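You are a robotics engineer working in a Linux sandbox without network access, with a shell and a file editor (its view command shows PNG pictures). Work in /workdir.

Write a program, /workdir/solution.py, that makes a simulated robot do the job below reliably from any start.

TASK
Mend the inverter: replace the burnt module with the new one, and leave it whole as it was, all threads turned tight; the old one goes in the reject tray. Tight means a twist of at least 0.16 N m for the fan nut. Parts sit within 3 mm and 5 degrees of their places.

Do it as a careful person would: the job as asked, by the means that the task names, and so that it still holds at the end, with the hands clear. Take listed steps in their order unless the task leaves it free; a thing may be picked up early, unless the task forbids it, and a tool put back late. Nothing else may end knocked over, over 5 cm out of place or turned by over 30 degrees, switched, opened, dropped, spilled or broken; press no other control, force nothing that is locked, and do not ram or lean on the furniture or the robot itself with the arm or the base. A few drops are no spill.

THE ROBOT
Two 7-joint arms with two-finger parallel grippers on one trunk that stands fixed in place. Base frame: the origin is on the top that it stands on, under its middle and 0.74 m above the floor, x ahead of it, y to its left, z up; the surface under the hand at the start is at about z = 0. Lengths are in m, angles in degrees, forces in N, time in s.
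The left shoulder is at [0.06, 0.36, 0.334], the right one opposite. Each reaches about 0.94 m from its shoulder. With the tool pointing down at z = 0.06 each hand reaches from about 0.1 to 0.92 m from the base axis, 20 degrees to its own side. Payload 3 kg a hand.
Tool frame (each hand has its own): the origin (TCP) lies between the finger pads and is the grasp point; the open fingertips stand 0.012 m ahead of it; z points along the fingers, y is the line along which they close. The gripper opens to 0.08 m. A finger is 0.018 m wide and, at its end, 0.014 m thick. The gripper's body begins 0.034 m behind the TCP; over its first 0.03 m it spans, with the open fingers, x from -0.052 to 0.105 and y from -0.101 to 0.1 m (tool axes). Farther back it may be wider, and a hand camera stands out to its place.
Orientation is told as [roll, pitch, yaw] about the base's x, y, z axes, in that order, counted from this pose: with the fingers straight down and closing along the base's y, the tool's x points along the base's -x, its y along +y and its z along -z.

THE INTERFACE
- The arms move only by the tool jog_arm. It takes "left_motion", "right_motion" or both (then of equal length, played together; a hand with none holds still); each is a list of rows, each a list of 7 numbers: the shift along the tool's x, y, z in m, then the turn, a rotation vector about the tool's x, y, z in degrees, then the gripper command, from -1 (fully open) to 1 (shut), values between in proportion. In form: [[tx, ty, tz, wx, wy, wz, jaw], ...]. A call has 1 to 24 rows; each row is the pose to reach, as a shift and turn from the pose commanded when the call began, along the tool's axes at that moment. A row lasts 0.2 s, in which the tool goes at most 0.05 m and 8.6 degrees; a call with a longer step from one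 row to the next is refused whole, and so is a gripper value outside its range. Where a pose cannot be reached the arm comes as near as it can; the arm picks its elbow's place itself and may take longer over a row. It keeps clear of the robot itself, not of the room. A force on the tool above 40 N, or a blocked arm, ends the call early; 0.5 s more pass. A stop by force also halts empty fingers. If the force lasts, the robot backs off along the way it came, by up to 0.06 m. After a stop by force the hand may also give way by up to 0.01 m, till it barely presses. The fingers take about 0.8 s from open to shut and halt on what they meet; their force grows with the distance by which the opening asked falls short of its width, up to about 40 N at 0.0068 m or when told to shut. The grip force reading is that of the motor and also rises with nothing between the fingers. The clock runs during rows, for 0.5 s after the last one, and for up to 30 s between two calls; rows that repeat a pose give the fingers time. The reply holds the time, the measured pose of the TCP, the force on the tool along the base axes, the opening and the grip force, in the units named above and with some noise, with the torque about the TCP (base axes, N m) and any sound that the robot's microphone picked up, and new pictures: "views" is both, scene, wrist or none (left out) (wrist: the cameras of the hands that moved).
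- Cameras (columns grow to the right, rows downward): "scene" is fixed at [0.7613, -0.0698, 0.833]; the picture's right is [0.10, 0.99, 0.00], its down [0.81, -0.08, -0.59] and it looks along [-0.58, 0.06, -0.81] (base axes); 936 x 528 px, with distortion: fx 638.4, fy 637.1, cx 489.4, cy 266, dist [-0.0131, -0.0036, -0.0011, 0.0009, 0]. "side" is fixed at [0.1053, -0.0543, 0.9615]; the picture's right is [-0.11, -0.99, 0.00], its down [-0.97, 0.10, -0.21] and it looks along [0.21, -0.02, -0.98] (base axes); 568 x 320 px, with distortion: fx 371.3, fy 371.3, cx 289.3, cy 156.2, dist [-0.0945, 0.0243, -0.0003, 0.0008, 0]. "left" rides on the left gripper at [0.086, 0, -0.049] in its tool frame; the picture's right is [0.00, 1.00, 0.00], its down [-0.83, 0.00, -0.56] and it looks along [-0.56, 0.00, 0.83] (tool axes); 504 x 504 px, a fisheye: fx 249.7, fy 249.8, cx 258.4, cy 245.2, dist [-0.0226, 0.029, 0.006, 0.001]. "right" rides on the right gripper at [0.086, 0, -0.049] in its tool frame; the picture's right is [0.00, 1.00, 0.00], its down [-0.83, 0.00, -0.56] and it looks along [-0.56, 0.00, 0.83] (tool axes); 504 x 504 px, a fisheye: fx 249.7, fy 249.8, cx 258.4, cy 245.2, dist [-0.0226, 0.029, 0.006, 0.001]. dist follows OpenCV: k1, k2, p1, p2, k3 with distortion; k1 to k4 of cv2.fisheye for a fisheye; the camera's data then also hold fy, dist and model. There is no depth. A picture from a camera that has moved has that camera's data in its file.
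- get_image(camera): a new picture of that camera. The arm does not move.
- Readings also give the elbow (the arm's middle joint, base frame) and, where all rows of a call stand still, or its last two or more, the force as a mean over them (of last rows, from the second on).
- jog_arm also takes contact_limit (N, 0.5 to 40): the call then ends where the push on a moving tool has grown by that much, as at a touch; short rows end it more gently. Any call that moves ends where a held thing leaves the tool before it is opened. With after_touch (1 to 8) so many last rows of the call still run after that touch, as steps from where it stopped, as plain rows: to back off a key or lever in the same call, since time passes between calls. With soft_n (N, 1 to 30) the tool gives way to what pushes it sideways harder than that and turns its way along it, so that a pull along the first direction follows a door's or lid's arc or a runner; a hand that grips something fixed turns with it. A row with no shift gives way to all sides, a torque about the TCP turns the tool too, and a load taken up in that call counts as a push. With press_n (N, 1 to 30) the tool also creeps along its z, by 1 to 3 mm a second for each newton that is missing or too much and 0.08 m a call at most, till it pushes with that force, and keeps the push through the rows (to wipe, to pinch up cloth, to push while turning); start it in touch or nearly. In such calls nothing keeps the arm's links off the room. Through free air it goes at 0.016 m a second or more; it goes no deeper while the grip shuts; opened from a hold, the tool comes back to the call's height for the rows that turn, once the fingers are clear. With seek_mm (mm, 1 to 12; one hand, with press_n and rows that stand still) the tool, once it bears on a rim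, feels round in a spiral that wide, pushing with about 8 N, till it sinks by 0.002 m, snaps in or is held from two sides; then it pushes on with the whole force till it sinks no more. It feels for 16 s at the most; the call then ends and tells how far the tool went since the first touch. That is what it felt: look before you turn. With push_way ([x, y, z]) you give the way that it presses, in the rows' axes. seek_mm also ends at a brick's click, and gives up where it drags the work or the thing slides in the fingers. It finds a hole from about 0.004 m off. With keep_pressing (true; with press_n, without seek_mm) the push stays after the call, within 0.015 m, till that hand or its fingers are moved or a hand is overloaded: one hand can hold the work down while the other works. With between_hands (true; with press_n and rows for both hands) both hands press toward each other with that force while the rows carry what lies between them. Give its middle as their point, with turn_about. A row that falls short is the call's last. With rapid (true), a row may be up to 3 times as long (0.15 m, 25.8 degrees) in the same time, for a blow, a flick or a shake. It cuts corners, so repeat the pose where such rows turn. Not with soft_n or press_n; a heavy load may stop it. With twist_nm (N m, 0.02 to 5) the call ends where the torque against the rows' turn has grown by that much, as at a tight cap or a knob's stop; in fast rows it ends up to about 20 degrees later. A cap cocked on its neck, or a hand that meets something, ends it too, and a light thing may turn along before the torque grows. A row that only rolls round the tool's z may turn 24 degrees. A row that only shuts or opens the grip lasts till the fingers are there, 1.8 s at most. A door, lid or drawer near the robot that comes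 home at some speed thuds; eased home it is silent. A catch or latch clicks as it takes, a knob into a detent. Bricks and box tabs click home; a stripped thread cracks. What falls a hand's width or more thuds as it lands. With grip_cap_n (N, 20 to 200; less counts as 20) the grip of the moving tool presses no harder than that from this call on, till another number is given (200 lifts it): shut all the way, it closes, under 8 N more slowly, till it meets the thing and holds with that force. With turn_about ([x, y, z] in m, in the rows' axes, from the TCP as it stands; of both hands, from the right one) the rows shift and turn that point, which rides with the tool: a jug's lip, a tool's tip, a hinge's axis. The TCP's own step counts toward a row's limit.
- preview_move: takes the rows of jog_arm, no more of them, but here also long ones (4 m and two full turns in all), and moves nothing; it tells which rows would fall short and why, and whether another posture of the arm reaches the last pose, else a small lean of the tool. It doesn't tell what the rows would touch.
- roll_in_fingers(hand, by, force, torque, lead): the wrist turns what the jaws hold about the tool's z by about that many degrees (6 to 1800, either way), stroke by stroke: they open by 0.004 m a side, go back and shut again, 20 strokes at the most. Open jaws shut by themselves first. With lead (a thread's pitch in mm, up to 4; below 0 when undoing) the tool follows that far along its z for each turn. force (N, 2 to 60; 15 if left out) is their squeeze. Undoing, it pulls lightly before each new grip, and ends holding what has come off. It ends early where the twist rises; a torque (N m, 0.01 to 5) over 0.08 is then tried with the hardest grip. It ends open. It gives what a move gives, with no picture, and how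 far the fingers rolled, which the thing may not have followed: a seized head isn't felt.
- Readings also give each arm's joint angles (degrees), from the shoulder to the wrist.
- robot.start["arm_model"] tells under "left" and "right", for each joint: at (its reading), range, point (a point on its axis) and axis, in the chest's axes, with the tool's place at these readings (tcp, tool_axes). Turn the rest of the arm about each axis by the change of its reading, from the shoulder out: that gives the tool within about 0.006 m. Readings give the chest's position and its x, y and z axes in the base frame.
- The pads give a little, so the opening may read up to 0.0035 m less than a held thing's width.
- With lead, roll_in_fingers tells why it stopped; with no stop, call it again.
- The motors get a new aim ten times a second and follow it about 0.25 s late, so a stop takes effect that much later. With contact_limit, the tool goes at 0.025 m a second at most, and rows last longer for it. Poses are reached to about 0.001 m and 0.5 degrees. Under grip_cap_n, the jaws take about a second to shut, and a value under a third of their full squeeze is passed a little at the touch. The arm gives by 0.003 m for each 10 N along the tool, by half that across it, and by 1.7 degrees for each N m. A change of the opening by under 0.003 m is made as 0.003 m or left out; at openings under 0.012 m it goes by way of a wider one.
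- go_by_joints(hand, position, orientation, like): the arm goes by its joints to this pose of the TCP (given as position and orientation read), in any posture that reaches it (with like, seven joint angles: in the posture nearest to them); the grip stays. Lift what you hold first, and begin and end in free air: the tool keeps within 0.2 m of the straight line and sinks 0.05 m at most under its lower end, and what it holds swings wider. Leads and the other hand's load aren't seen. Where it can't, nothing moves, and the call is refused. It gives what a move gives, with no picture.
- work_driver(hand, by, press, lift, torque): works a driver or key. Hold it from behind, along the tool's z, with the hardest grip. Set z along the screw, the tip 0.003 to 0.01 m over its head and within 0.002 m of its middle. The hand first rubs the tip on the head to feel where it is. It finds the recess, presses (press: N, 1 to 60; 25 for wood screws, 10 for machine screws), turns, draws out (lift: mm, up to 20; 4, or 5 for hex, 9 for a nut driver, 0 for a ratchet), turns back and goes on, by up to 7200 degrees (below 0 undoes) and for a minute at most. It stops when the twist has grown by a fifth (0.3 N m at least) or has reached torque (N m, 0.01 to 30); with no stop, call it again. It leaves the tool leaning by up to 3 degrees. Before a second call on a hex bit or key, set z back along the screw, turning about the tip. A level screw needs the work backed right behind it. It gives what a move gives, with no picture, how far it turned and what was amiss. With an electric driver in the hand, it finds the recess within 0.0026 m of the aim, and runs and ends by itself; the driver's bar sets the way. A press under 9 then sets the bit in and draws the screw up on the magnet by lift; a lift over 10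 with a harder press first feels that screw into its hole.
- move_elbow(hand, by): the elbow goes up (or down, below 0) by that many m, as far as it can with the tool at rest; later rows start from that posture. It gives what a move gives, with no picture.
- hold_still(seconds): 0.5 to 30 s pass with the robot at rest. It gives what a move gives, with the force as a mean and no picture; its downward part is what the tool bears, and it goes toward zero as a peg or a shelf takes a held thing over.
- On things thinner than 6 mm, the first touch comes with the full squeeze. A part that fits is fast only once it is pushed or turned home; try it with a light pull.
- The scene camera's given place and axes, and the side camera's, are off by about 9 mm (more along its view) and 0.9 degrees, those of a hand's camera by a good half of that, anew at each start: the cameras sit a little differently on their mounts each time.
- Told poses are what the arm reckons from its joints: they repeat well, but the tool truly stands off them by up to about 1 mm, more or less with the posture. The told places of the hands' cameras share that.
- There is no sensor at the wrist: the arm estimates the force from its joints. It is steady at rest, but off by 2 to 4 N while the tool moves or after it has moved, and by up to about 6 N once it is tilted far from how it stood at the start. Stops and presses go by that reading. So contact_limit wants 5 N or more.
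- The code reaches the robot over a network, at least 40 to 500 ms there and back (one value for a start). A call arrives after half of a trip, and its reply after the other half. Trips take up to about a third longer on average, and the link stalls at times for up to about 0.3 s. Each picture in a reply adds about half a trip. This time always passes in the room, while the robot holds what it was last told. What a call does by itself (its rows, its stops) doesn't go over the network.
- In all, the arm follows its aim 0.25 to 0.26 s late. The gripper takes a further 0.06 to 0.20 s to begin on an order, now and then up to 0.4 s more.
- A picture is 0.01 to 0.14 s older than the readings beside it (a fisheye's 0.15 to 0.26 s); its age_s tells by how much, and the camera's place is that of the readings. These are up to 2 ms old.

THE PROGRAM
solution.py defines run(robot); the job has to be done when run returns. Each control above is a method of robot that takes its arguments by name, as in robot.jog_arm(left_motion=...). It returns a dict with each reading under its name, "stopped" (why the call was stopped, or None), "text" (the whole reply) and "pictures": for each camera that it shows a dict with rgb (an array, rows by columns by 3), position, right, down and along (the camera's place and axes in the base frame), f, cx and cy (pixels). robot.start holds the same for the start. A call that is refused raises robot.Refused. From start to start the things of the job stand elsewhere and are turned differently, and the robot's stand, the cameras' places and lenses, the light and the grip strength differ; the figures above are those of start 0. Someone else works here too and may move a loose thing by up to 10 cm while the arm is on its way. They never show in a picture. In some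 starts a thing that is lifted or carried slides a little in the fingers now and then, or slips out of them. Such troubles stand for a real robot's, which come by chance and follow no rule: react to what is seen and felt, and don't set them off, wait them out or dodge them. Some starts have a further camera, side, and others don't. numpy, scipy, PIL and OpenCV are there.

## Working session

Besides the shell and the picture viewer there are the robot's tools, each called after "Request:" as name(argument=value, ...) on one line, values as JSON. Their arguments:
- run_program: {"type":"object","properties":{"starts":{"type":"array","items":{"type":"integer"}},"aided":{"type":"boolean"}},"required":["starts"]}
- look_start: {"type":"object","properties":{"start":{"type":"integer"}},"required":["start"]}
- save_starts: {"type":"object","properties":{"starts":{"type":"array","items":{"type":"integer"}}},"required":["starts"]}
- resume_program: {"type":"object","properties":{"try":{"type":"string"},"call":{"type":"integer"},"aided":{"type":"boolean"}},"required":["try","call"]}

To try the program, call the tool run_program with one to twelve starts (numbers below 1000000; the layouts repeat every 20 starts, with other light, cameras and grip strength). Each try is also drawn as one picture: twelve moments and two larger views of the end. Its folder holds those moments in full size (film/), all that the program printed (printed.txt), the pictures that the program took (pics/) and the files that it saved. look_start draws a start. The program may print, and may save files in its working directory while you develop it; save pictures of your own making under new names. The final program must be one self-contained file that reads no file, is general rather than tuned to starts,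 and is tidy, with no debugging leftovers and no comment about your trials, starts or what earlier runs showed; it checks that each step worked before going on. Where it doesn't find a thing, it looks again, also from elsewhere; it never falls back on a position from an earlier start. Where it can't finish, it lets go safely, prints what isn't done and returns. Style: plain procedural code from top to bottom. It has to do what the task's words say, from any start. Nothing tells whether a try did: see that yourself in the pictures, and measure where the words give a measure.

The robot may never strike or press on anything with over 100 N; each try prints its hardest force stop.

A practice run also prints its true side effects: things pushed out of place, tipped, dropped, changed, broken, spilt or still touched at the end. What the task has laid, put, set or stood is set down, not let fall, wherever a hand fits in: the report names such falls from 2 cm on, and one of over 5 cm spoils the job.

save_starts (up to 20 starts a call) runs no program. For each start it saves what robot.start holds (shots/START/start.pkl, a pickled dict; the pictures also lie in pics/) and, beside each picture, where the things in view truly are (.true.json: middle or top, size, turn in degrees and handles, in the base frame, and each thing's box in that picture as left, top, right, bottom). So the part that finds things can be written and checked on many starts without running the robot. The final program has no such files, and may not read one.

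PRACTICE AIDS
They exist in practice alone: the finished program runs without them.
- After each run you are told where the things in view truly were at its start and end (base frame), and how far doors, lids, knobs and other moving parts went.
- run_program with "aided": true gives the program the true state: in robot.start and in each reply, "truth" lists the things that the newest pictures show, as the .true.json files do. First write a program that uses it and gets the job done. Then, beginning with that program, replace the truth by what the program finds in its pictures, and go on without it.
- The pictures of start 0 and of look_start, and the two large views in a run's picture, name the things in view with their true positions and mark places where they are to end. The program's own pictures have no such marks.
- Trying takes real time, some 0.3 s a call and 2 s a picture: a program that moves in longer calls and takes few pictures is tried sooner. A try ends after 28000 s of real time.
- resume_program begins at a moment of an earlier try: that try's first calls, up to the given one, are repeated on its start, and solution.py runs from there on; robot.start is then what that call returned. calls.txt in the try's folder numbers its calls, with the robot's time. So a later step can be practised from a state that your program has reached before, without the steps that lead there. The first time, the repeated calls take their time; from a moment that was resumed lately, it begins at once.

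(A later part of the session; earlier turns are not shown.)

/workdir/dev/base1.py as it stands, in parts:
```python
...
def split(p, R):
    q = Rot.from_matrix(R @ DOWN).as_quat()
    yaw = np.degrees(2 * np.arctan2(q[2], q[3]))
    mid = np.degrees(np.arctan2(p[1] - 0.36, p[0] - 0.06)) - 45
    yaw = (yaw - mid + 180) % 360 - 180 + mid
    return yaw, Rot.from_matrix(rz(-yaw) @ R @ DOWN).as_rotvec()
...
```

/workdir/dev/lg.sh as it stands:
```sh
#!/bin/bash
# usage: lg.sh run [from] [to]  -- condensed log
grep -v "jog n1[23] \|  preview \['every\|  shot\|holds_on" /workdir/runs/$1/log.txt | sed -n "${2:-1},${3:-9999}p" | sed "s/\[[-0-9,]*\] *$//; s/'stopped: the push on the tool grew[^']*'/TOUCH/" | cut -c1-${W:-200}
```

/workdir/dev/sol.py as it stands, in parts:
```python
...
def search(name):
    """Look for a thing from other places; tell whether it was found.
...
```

View /workdir/view/a.png

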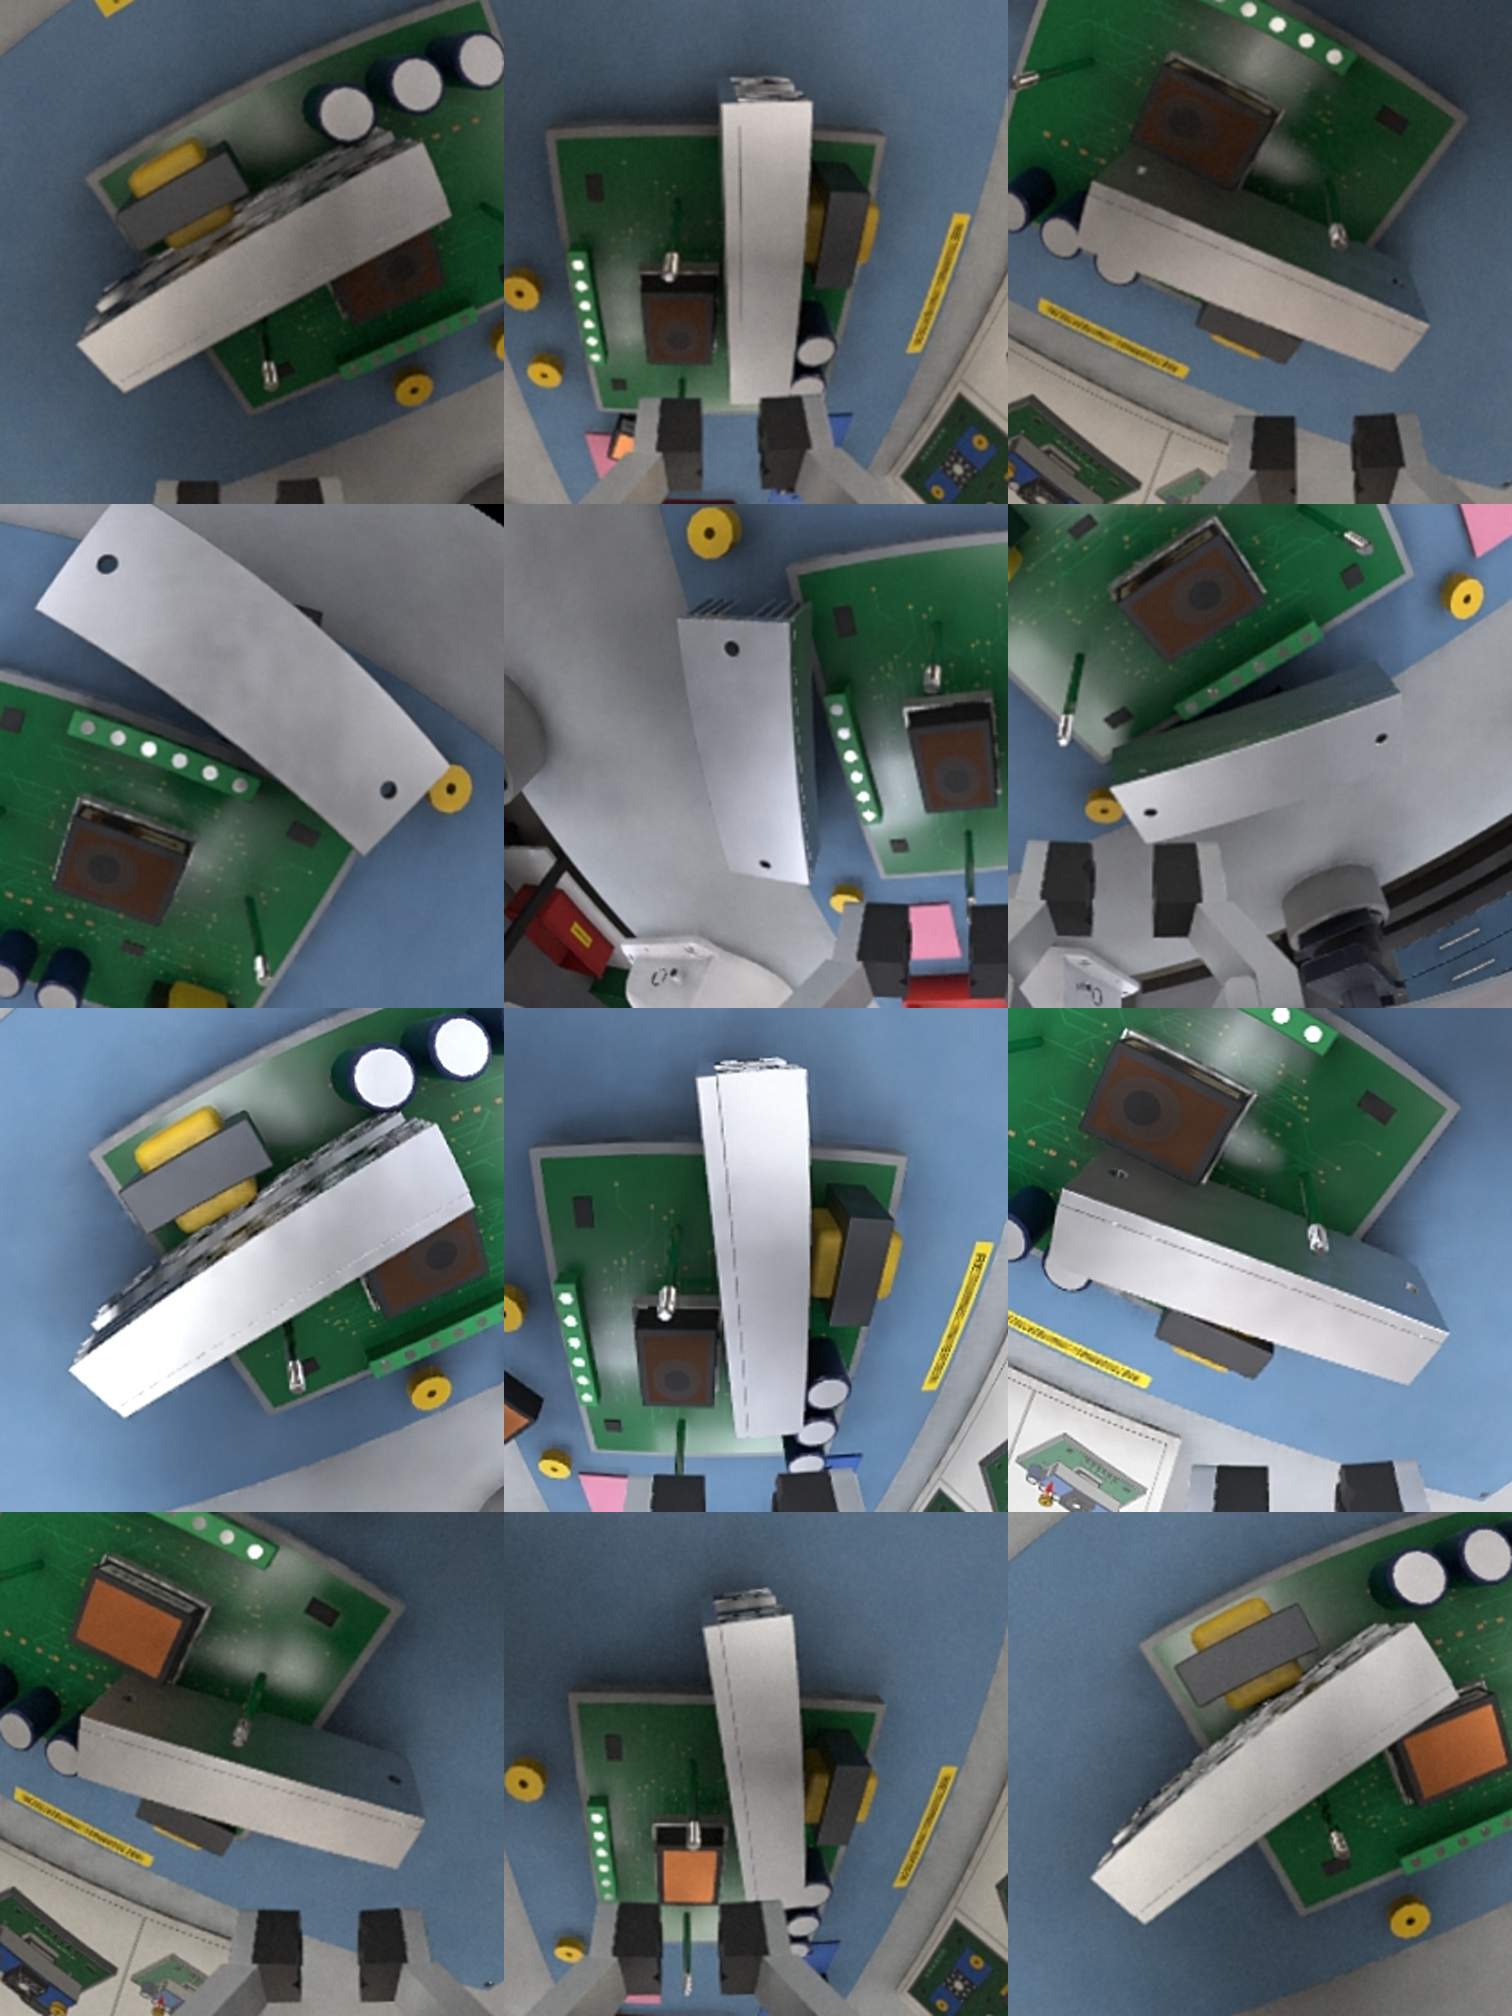

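View /workdir/view/b.png

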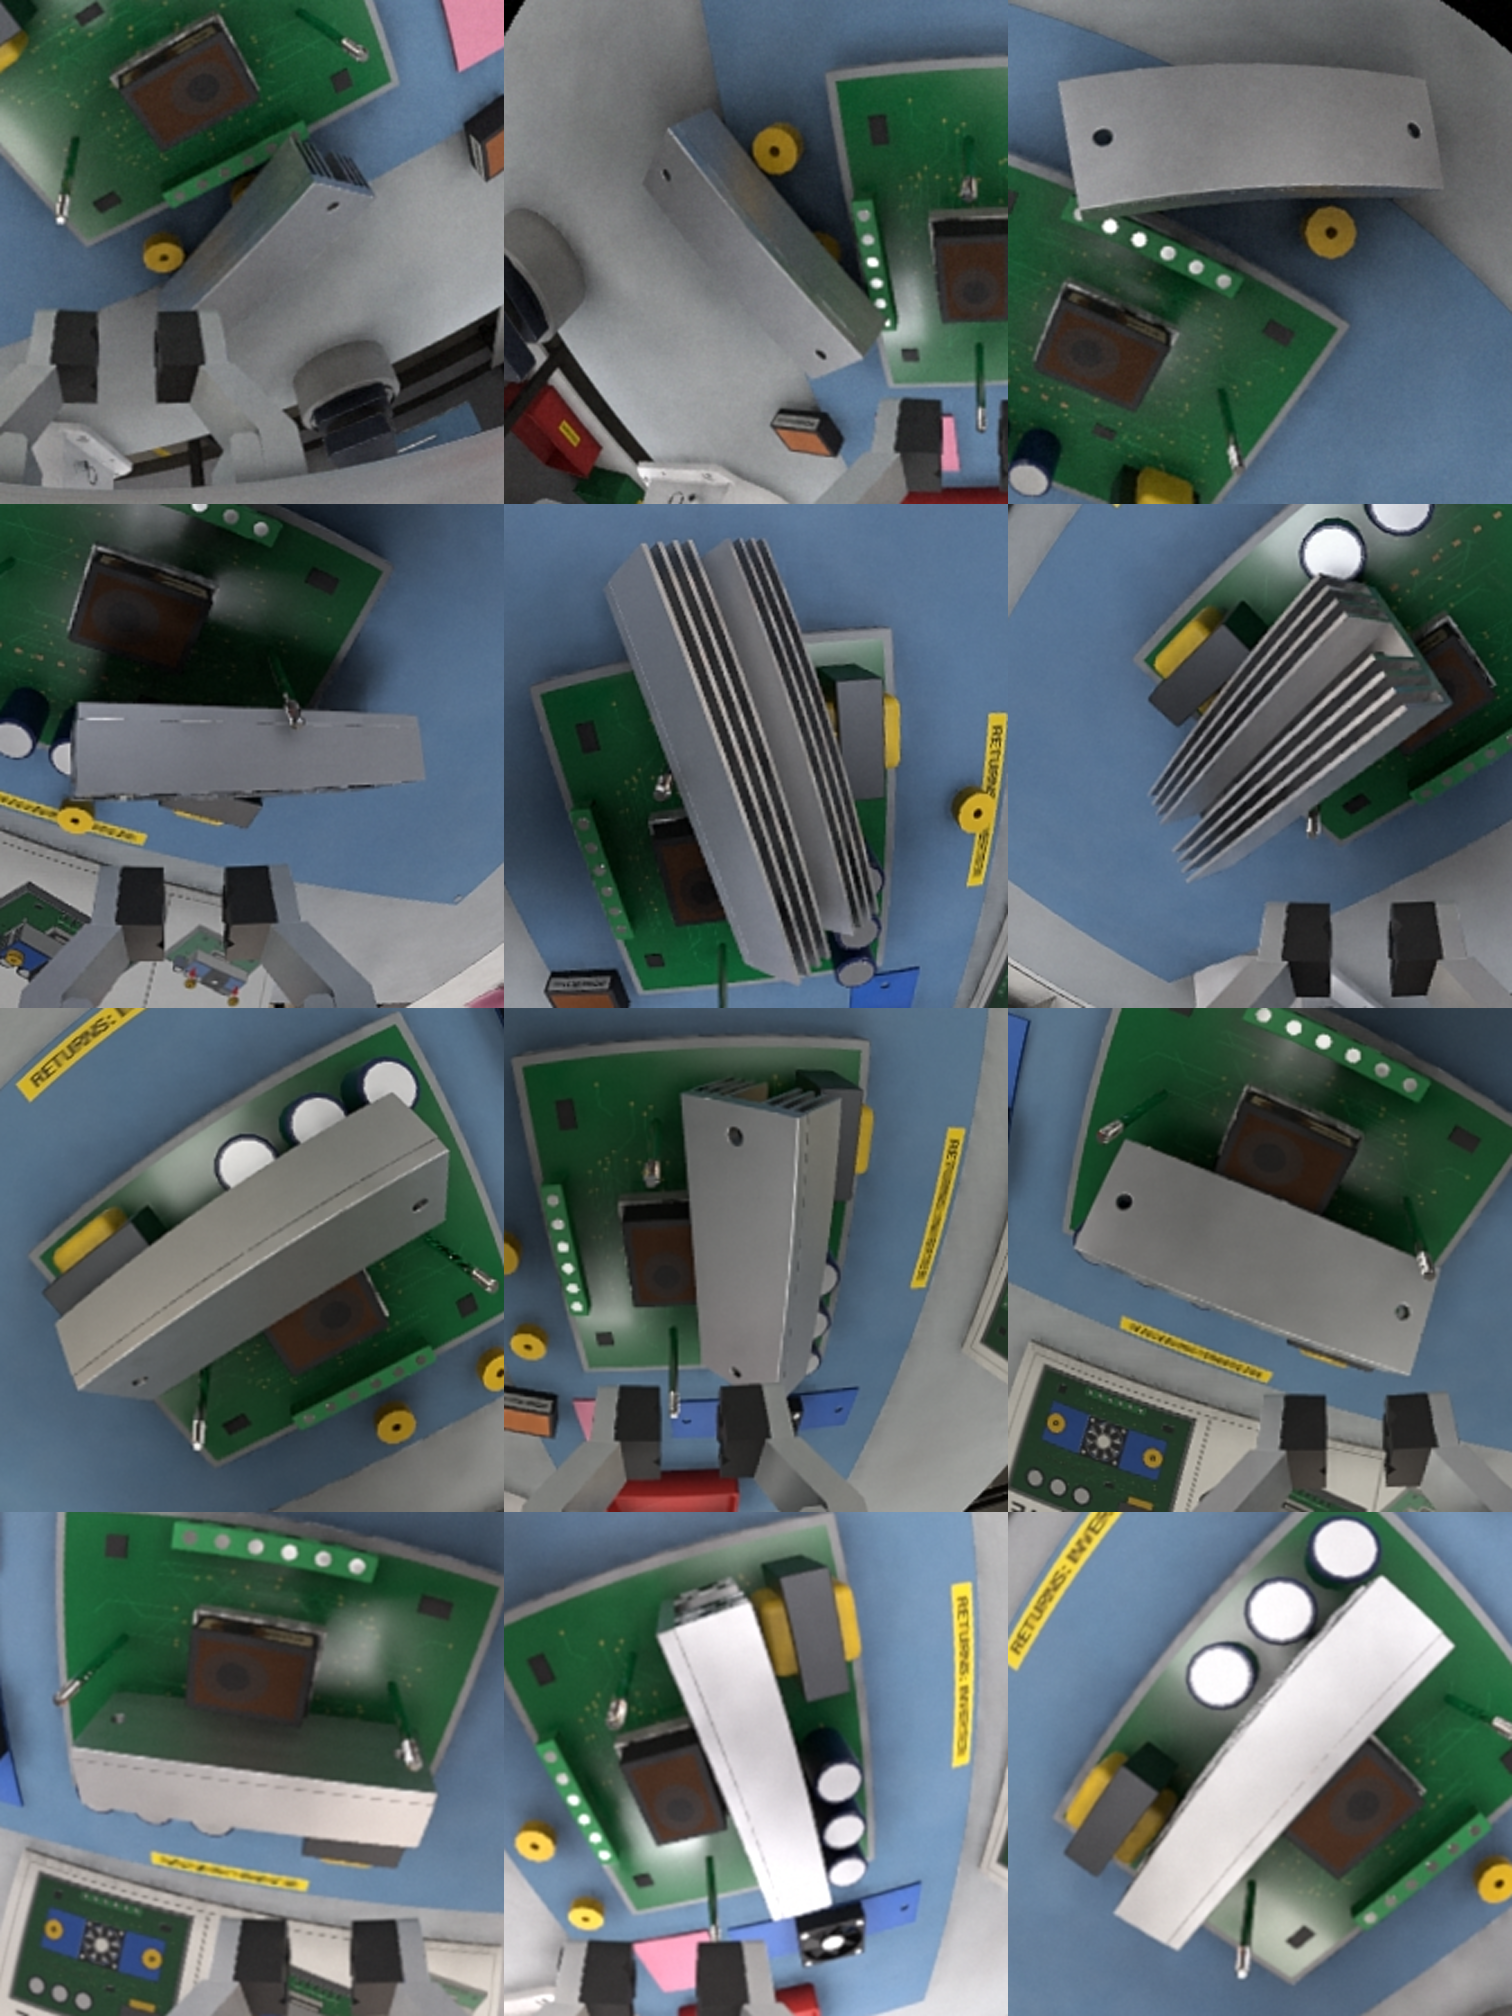

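```bash
cd /workdir; python - <<'E'
import glob,re,collections
C=collections.Counter(); N=collections.Counter()
for f in sorted(glob.glob('runs/02[1-9]_*/printed.txt')):
    L=open(f).read().split('\n'); out=[]
    for i,l in enumerate(L):
        if ('slipped' in l or 'left the tool' in l) and not (i and L[i-1].startswith('DROP')):
            m=re.search(r'the (.*) has slipped',l); n=m[1] if m else l[:60]; out.append(n); C[n]+=1
    N[f[5:8]]+=1
    if out: print(f[5:-12],out)
print(C,N)
E
grep -h "inhand heat sink True" runs/02[5-9]_*/log.txt | sed 's/.*slide \(\[[^]]*\]\).*/\1/' | python -c "
import sys,numpy as np
a=np.array([eval(l) for l in sys.stdin]); print(len(a), np.percentile(a[:,2],[0,5,25,50,75,100]))"
dev/lg.sh 029_start8 | sed -n '/DROP/,$p' | grep -v "see chassis\|jog n2 \|<< choose\|>> choose" | cut -c1-170 | head -120
```

```text
023_start0 ['Mishap: stopped in row 19 (left hand): the held thing left t', 'Mishap: stopped in row 5 (left hand): the held thing left th']
023_start11 ['Mishap: stopped in row 4 (left hand): the held thing left th', 'Mishap: stopped in row 6 (left hand): the held thing left th', 'Mishap: stopped in row 8 (left hand): the held thing left th']
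023_start9 ['Mishap: stopped in row 4 (left hand): the held thing left th']
025_start0 ['heat sink']
025_start4 ['right nut']
025_start6 ['new module']
026_start18 ['right nut']
026_start2 ['Mishap: stopped in row 5 (left hand): the held thing left th', 'fan bracket', 'Mishap: stopped in row 3 (left hand): the held thing left th', 'fan bracket']
027_start21 ['new module', 'new module', 'fan bracket']
027_start26 ['right nut', 'Mishap: stopped in row 5 (left hand): the held thing left th', 'burnt module']
027_start27 ['new module', 'new module']
027_start30 ['Mishap: stopped in row 3 (left hand): the held thing left th', 'fan bracket']
028_start38 ['fan bracket']
028_start42 ['right nut', 'fan bracket']
029_start4 ['fan bracket']
Counter({'fan bracket': 7, 'new module': 5, 'right nut': 4, 'Mishap: stopped in row 5 (left hand): the held thing left th': 3, 'Mishap: stopped in row 4 (left hand): the held thing left th': 2, 'Mishap: stopped in row 3 (left hand): the held thing left th': 2, 'Mishap: stopped in row 19 (left hand): the held thing left t': 1, 'Mishap: stopped in row 6 (left hand): the held thing left th': 1, 'Mishap: stopped in row 8 (left hand): the held thing left th': 1, 'heat sink': 1, 'burnt module': 1}) Counter({'024': 12, '025': 12, '026': 12, '027': 12, '028': 12, '029': 12, '023': 8, '021': 6, '022': 1})
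127 [-2.9  -1.08 -0.35 -0.1   0.1   0.8 ]
DROP heat sink row 0
!! lay_aside the heat sink has slipped out of the fingers
!! take_off the heat sink has slipped out of the fingers
>> withdraw 
169 t328 jog n1 [302.0, 127.4, 140.6] [0.1, -0.2, -67.2] F[-0.3, 0.8, 0.2] T0.0 w13.9 0.0 
>> take_off ['heat sink']
>> search ['heat sink']
>> examine ['heat sink', '[0.2702, 0.0728]']
174 t336 jog n18 [270.3, 72.4, 159.9] [-0.1, 0.2, -98.8] F[-0.6, 1.5, -0.9] T0.15 w13.9 0.0 
177 t340 jog n18 [270.3, 73.1, 160.6] [0.2, 0.0, 141.1] F[0.1, 0.1, -1.3] T0.09 w13.9 0.1 
<< examine [285.1, 108.3, 66.7] y6.7 t43.1 | 193.0 58.3s
<< search True 58.3s
  found [285.1, 108.3, 66.7] y6.7 t43.1 err [0.1, 0.3, 0.7] yaw 11.0 tilt 43
  grasp [288.4, 69.7, 92.7] lean 0 roll 27 wrist 32 rel -27 stance 57
  grasp [288.4, 69.7, 92.7] lean 0 roll 27 wrist 32 rel -27 stance 57
181 t377 jog n22 [276.5, 64.8, 139.3] [27.1, -0.1, -64.8] F[0.0, 0.4, -0.8] T0.14 w55.5 0.1 
183 t379 jog n5 [275.6, 63.3, 119.7] [26.7, 0.2, -65.5] F[0.7, 0.6, 0.7] T0.32 w55.5 0.1 
188 t384 jog n4 [279.6, 65.6, 110.6] [26.5, 0.0, -65.2] F[0.8, -0.1, 0.0] T0.19 w55.5 0.0 
!! take_off the fingers met something beside the heat sink
>> withdraw 
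190 t386 jog n1 [282.3, 66.5, 106.2] [26.4, 0.0, -65.2] F[0.1, -0.2, -0.2] T0.13 w69.4 0.0 
191 t388 jog n3 [273.4, 63.0, 124.2] [26.4, 0.0, -65.2] F[1.2, 0.8, -1.4] T0.07 w69.4 0.0 
192 t389 jog n3 [273.5, 62.8, 145.3] [26.4, 0.0, -65.2] F[0.9, 0.3, -2.0] T-0.15 w69.4 0.1 
>> take_off ['heat sink']
>> search ['heat sink']
>> examine ['heat sink', '[0.2851, 0.1083]']
193 t390 jog n5 [299.7, 62.3, 180.0] [0.2, -0.1, -65.2] F[-0.8, -0.1, -1.2] T0.07 w69.4 0.0 
194 t393 go_ n0 [300.0, 62.7, 180.0] [0.2, -0.4, -65.1] F[-0.3, 0.1, 0.3] T0.09 w69.4 0.0 
196 t396 jog n14 [286.7, 106.7, 160.3] [0.1, 0.1, 26.7] F[0.2, -0.5, -0.1] T0.17 w69.4 0.0 
199 t401 jog n17 [286.5, 106.8, 160.3] [0.1, 0.3, -93.2] F[-0.5, -0.6, -1.3] T-0.12 w69.4 0.0 
202 t405 jog n17 [286.5, 106.8, 159.5] [0.1, -0.1, 146.9] F[-0.2, -0.6, -0.9] T-0.12 w69.4 0.1 
<< examine [285.6, 108.7, 66.1] y6.4 t42.1 | 202.3333 56.9s
<< search True 57.0s
  found [285.6, 108.7, 66.1] y6.4 t42.1 err [0.6, -0.3, 0.1] yaw 10.0 tilt 42
  grasp [289.4, 66.9, 91.1] lean 15 roll 28 wrist 35 rel -13 stance 57
  grasp [289.4, 66.9, 91.1] lean 15 roll 28 wrist 35 rel -13 stance 57
206 t442 jog n22 [280.7, 53.6, 147.8] [28.8, 13.1, -58.9] F[0.2, 0.1, -0.7] T-0.14 w55.5 0.0 
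208 t444 jog n8 [280.2, 54.5, 117.1] [28.8, 13.1, -59.0] F[-0.2, -0.4, -0.2] T0.2 w55.5 0.1 
210 t446 jog n4 [282.2, 57.8, 108.8] [28.6, 13.1, -59.1] F[-2.3, -1.8, 1.6] T0.09 w55.8 0.8 
!! take_off the fingers met something beside the heat sink
>> withdraw 
212 t448 jog n1 [283.0, 58.7, 107.5] [28.7, 13.5, -59.3] F[-1.1, -0.7, -0.6] T0.04 w69.8 0.0 
213 t450 jog n3 [276.2, 50.2, 124.5] [28.7, 13.5, -59.3] F[0.1, 0.7, -2.3] T0.2 w69.8 0.1 
214 t451 jog n3 [275.7, 50.3, 147.4] [28.7, 13.6, -59.3] F[0.3, -0.3, -2.1] T-0.03 w69.8 0.0 
>> take_off ['heat sink']
>> search ['heat sink']
>> examine ['heat sink', '[0.2856, 0.1087]']
215 t453 jog n6 [300.6, 50.5, 180.7] [0.1, -0.4, -62.9] F[-0.1, 0.2, -0.3] T-0.01 w69.8 0.1 
216 t454 go_ n0 [300.2, 49.9, 179.8] [0.1, -0.4, -62.9] F[0.6, 0.5, 1.1] T0.29 w69.8 0.1 
221 t462 jog n17 [287.4, 107.3, 159.8] [-0.1, 0.1, -93.2] F[-1.1, 0.7, -0.6] T-0.01 w69.8 0.2 
224 t467 jog n17 [287.2, 106.5, 160.2] [0.0, 0.3, 146.8] F[-0.2, 1.0, 0.5] T0.08 w69.8 0.1 
<< examine [285.5, 109.5, 66.1] y5.4 t40.1 | 209.0 3.7s
<< search True 3.7s
  found [285.5, 109.5, 66.1] y5.4 t40.1 err [0.5, 0.5, 0.1] yaw 9.0 tilt 41
  grasp [286.3, 70.1, 90.8] lean 0 roll 30 wrist 30 rel -28 stance 57
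  grasp [286.3, 70.1, 90.8] lean 0 roll 30 wrist 30 rel -28 stance 57
228 t477 jog n21 [272.4, 64.6, 147.4] [30.1, 0.3, -67.3] F[0.8, -0.3, -1.3] T-0.01 w55.5 0.0 
230 t480 jog n8 [272.5, 64.2, 117.0] [29.8, -0.1, -67.4] F[0.9, 1.3, -0.1] T0.12 w55.5 0.0 
232 t481 jog n4 [276.8, 66.5, 107.8] [29.8, -0.1, -67.4] F[0.3, 0.0, -0.7] T0.23 w55.5 0.1 
233 t483 jog n11 [278.2, 65.8, 104.3] [29.6, -0.2, -67.5] F[-1.6, -0.9, 0.3] T-0.03 w55.8 0.5 [-28,-24,95,163,-22,16,21] ["stopped in row 5 (left hand): the force on the 
!! take_off the fingers met something beside the heat sink
>> withdraw 
234 t484 jog n1 [279.5, 66.7, 104.0] [29.6, -0.2, -67.5] F[-0.5, 0.1, -1.1] T-0.01 w69.8 0.1 
235 t485 jog n3 [270.7, 63.5, 121.0] [29.8, 0.1, -67.5] F[0.7, 2.0, -2.6] T-0.14 w69.8 0.1 
236 t487 jog n3 [269.8, 63.1, 147.9] [29.8, 0.1, -67.5] F[1.5, 0.9, -2.4] T0.14 w69.8 0.0 
>> take_off ['heat sink']
>> search ['heat sink']
>> examine ['heat sink', '[0.2855, 0.1095]']
237 t488 jog n5 [301.0, 63.0, 180.4] [-0.2, -0.2, -67.2] F[-0.7, 0.4, -1.3] T-0.13 w69.8 0.1 
238 t490 go_ n0 [300.2, 63.0, 179.5] [-0.1, -0.2, -67.2] F[0.2, -0.3, -0.5] T0.23 w69.8 0.1 
240 t494 jog n14 [287.4, 107.3, 160.8] [-0.1, 0.1, 27.0] F[0.6, -0.6, -1.6] T-0.07 w69.8 0.0 
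243 t498 jog n18 [286.9, 107.3, 159.8] [-0.2, 0.3, -93.1] F[0.5, 0.1, -0.9] T0.26 w69.8 0.0 
246 t503 jog n17 [287.6, 107.9, 159.3] [0.4, 0.3, 147.0] F[0.1, -1.0, -1.0] T-0.06 w69.8 0.0 
<< examine [285.5, 110.1, 66.0] y5.1 t39.0 | 230.6667 3.2s
<< search True 3.2s
  found [285.5, 110.1, 66.0] y5.1 t39.0 err [0.5, 0.1, 0.0] yaw 8.0 tilt 39
  grasp [286.6, 67.4, 89.4] lean 15 roll 31 wrist 32 rel -14 stance 57
  grasp [286.6, 67.4, 89.4] lean 15 roll 31 wrist 32 rel -14 stance 57
250 t512 jog n22 [276.1, 54.7, 150.5] [32.2, 12.8, -60.9] F[0.8, 0.2, -1.6] T0.17 w55.8 0.1 
252 t515 jog n9 [275.4, 54.8, 114.0] [31.9, 13.1, -61.1] F[0.6, 0.3, -1.1] T0.0 w55.8 0.1 
254 t517 jog n4 [279.1, 59.0, 106.2] [31.5, 12.8, -61.6] F[-1.0, -0.7, -1.1] T0.02 w55.8 0.0 
256 t522 jog n1 [286.1, 67.6, 89.3] [32.1, 12.5, -60.7] F[-3.1, -0.5, -1.0] T0.31 w33.8 40.8 
257 t525 jog n11 [276.0, 55.2, 114.2] [32.4, 12.5, -61.0] F[3.5, 2.5, -2.8] T-0.18 w29.8 40.7 
258 t526 jog n5 [275.3, 54.4, 179.4] [32.2, 12.4, -60.7] F[1.2, 0.0, -5.6] T-0.03 w29.8 40.8 
>> lay_aside 
>> free_spot ['heat sink']
<< free_spot [370.0, 280.0, 37.2] y0.0 t57.0 1.7s
260 t530 jog n7 [362.6, 234.3, 152.6] [36.8, 25.9, -72.2] F[-0.2, -0.7, -4.9] T0.22 w29.8 40.6 
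  inhand heat sink False [0.0, 0.0, 0.0, 0.0] slide [0.1, 31.8, -24.8] [-24.2, 87.6, -24.2] [371.0, 280.5, 140.0] y0.0 t57.4 err [-4.0, -0.5, 7.0] yaw -4.0 tilt 57
>> free_spot ['heat sink']
<< free_spot [370.0, 280.0, 37.2] y0.0 t57.0 0.1s
>> set_down ['[370.0, 280.0, 37.2] y0.0 t57.0']
263 t535 jog n19 [361.5, 233.5, 65.0] [37.2, 25.5, -72.0] F[-0.7, -0.2, -3.8] T0.14 w29.8 39.7 [-9,13,45,160,-88,52,36] ["stopped in row 19 (left hand): the force on the 
!! set_down something is in the way of the heat sink
!! lay_aside something is in the way of the heat sink
!! take_off something is in the way of the heat sink
>> withdraw 
264 t540 jog n19 [361.6, 233.6, 152.0] [37.2, 25.5, -72.1] F[0.3, 0.1, -5.6] T-0.2 w29.8 40.2 
>> lay_aside 
>> free_spot ['heat sink']
  preview ['left hand would fall short: row 5, 6, 7, 8 (row 5: the arm would meet the other arm; short by 0.068 m and 0.0 degrees; no clear posture reaches the last pose 
  preview ['left hand would fall short: row 5, 6, 7, 8 (row 5: the arm would meet the other arm; short by 0.07 m and 0.0 degrees; no clear posture reaches the last pose f
  preview ['left hand would fall short: row 5, 6, 7, 8 (row 5: the arm would meet the other arm; short by 0.076 m and 0.0 degrees; no clear posture reaches the last pose 
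  preview ['left hand would fall short: row 5, 6, 7, 8 (row 5: the arm would meet the other arm; short by 0.072 m and 0.0 degrees; no clear posture reaches the last pose 
  preview ['left hand would fall short: row 5, 6, 7, 8 (row 5: the arm would meet the other arm; short by 0.077 m and 0.0 degrees; no clear posture reaches the last pose 
  preview ['left hand would fall short: row 5, 6, 7, 8 (row 5: the arm would meet the other arm; short by 0.074 m and 0.0 degrees; no clear posture reaches the last pose 
  preview ['left hand would fall short: row 5, 6, 7, 8 (row 5: the arm would meet the other arm; short by 0.082 m and 0.0 degrees; no clear posture reaches the last pose 
  preview ['left hand would fall short: row 5, 6, 7, 8 (row 5: the arm would meet the other arm; short by 0.079 m and 0.0 degrees; no clear posture reaches the last pose 
  preview ['left hand would fall short: row 4, 5, 6, 7, 8 (row 4: the arm would meet the other arm; short by 0.005 m and 0.0 degrees; no clear posture reaches the last po
  preview ['left hand would fall short: row 5, 6, 7, 8, 9 (row 5: the arm would meet the other arm; short by 0.031 m and 0.0 degrees; no clear posture reaches the last po
  preview ['left hand would fall short: row 5, 6, 7, 8, 9 (row 5: the arm would meet the other arm; short by 0.038 m and 0.0 degrees; no clear posture reaches the last po
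  preview ['left hand would fall short: row 5, 6, 7, 8, 9 (row 5: the arm would meet the other arm; short by 0.037 m and 0.0 degrees; no clear posture reaches the last po
  preview ['left hand would fall short: row 5, 6, 7, 8, 9 (row 5: the arm would meet the other arm; short by 0.041 m and 0.0 degrees; no clear posture reaches the last po
  preview ['left hand would fall short: row 5, 6, 7, 8, 9 (row 5: the arm would meet the other arm; short by 0.037 m and 0.0 degrees; no clear posture reaches the last po
  preview ['left hand would fall short: row 5, 6, 7, 8, 9 (row 5: the arm would meet the other arm; short by 0.045 m and 0.0 degrees; no clear posture reaches the last po
  preview ['left hand would fall short: row 5, 6, 7, 8, 9 (row 5: the arm would meet the other arm; short by 0.043 m and 0.0 degrees; no clear posture reaches the last po
  preview ['left hand would fall short: row 5, 6, 7, 8, 9 (row 5: the arm would meet the other arm; short by 0.047 m and 0.0 degrees; no clear posture reaches the last po
  preview ['left hand would fall short: row 5, 6, 7, 8, 9 (row 5: the arm would meet the other arm; short by 0.044 m and 0.0 degrees; no clear posture reaches the last po
  preview ['left hand would fall short: row 5, 6, 7, 8, 9 (row 5: the arm would meet the other arm; short by 0.05 m and 0.0 degrees; no clear posture reaches the last pos
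  preview ['left hand would fall short: row 5, 6, 7, 8, 9 (row 5: the arm would meet the other arm; short by 0.049 m and 0.0 degrees; no clear posture reaches the last po
```

```bash
cd /workdir; ls; wc -l dev/sol.py; ls dev | head -100
```

```text
dev
pics
runs
shots
solution.py
start0
view
1326 dev/sol.py
base0.py
base1.py
cal0.pkl
cal1.pkl
cam.py
cases029.pkl
dump.py
dv.py
e1.py
ed.py
ex1.py
ex10.py
ex11.py
ex12.py
ex13.py
ex14.py
ex15.py
ex16.py
ex17.py
ex2.py
ex3.py
ex4.py
ex5.py
ex6.py
ex7.py
ex8.py
ex9.py
h_drop1.py
h_drop2.py
h_drop3.py
kin.py
ld.py
lg.sh
logs.py
mont.py
rp.py
sol.py
sol_021.py
sol_024.py
sol_025.py
sol_026.py
sol_027.py
sol_028.py
sol_029.py
t1.py
t10.py
t11.py
t12.py
t13.py
t14.py
t15.py
t16.py
t17.py
t18.py
t19.py
t2.py
t20.py
t21.py
t22.py
t23.py
t24.py
t25.py
t26.py
t27.py
t28.py
t29.py
t3.py
t30.py
t4.py
t5.py
t6.py
t7.py
t8.py
t9.py
tight.py
tv.py
vis.py
wrap.py
```

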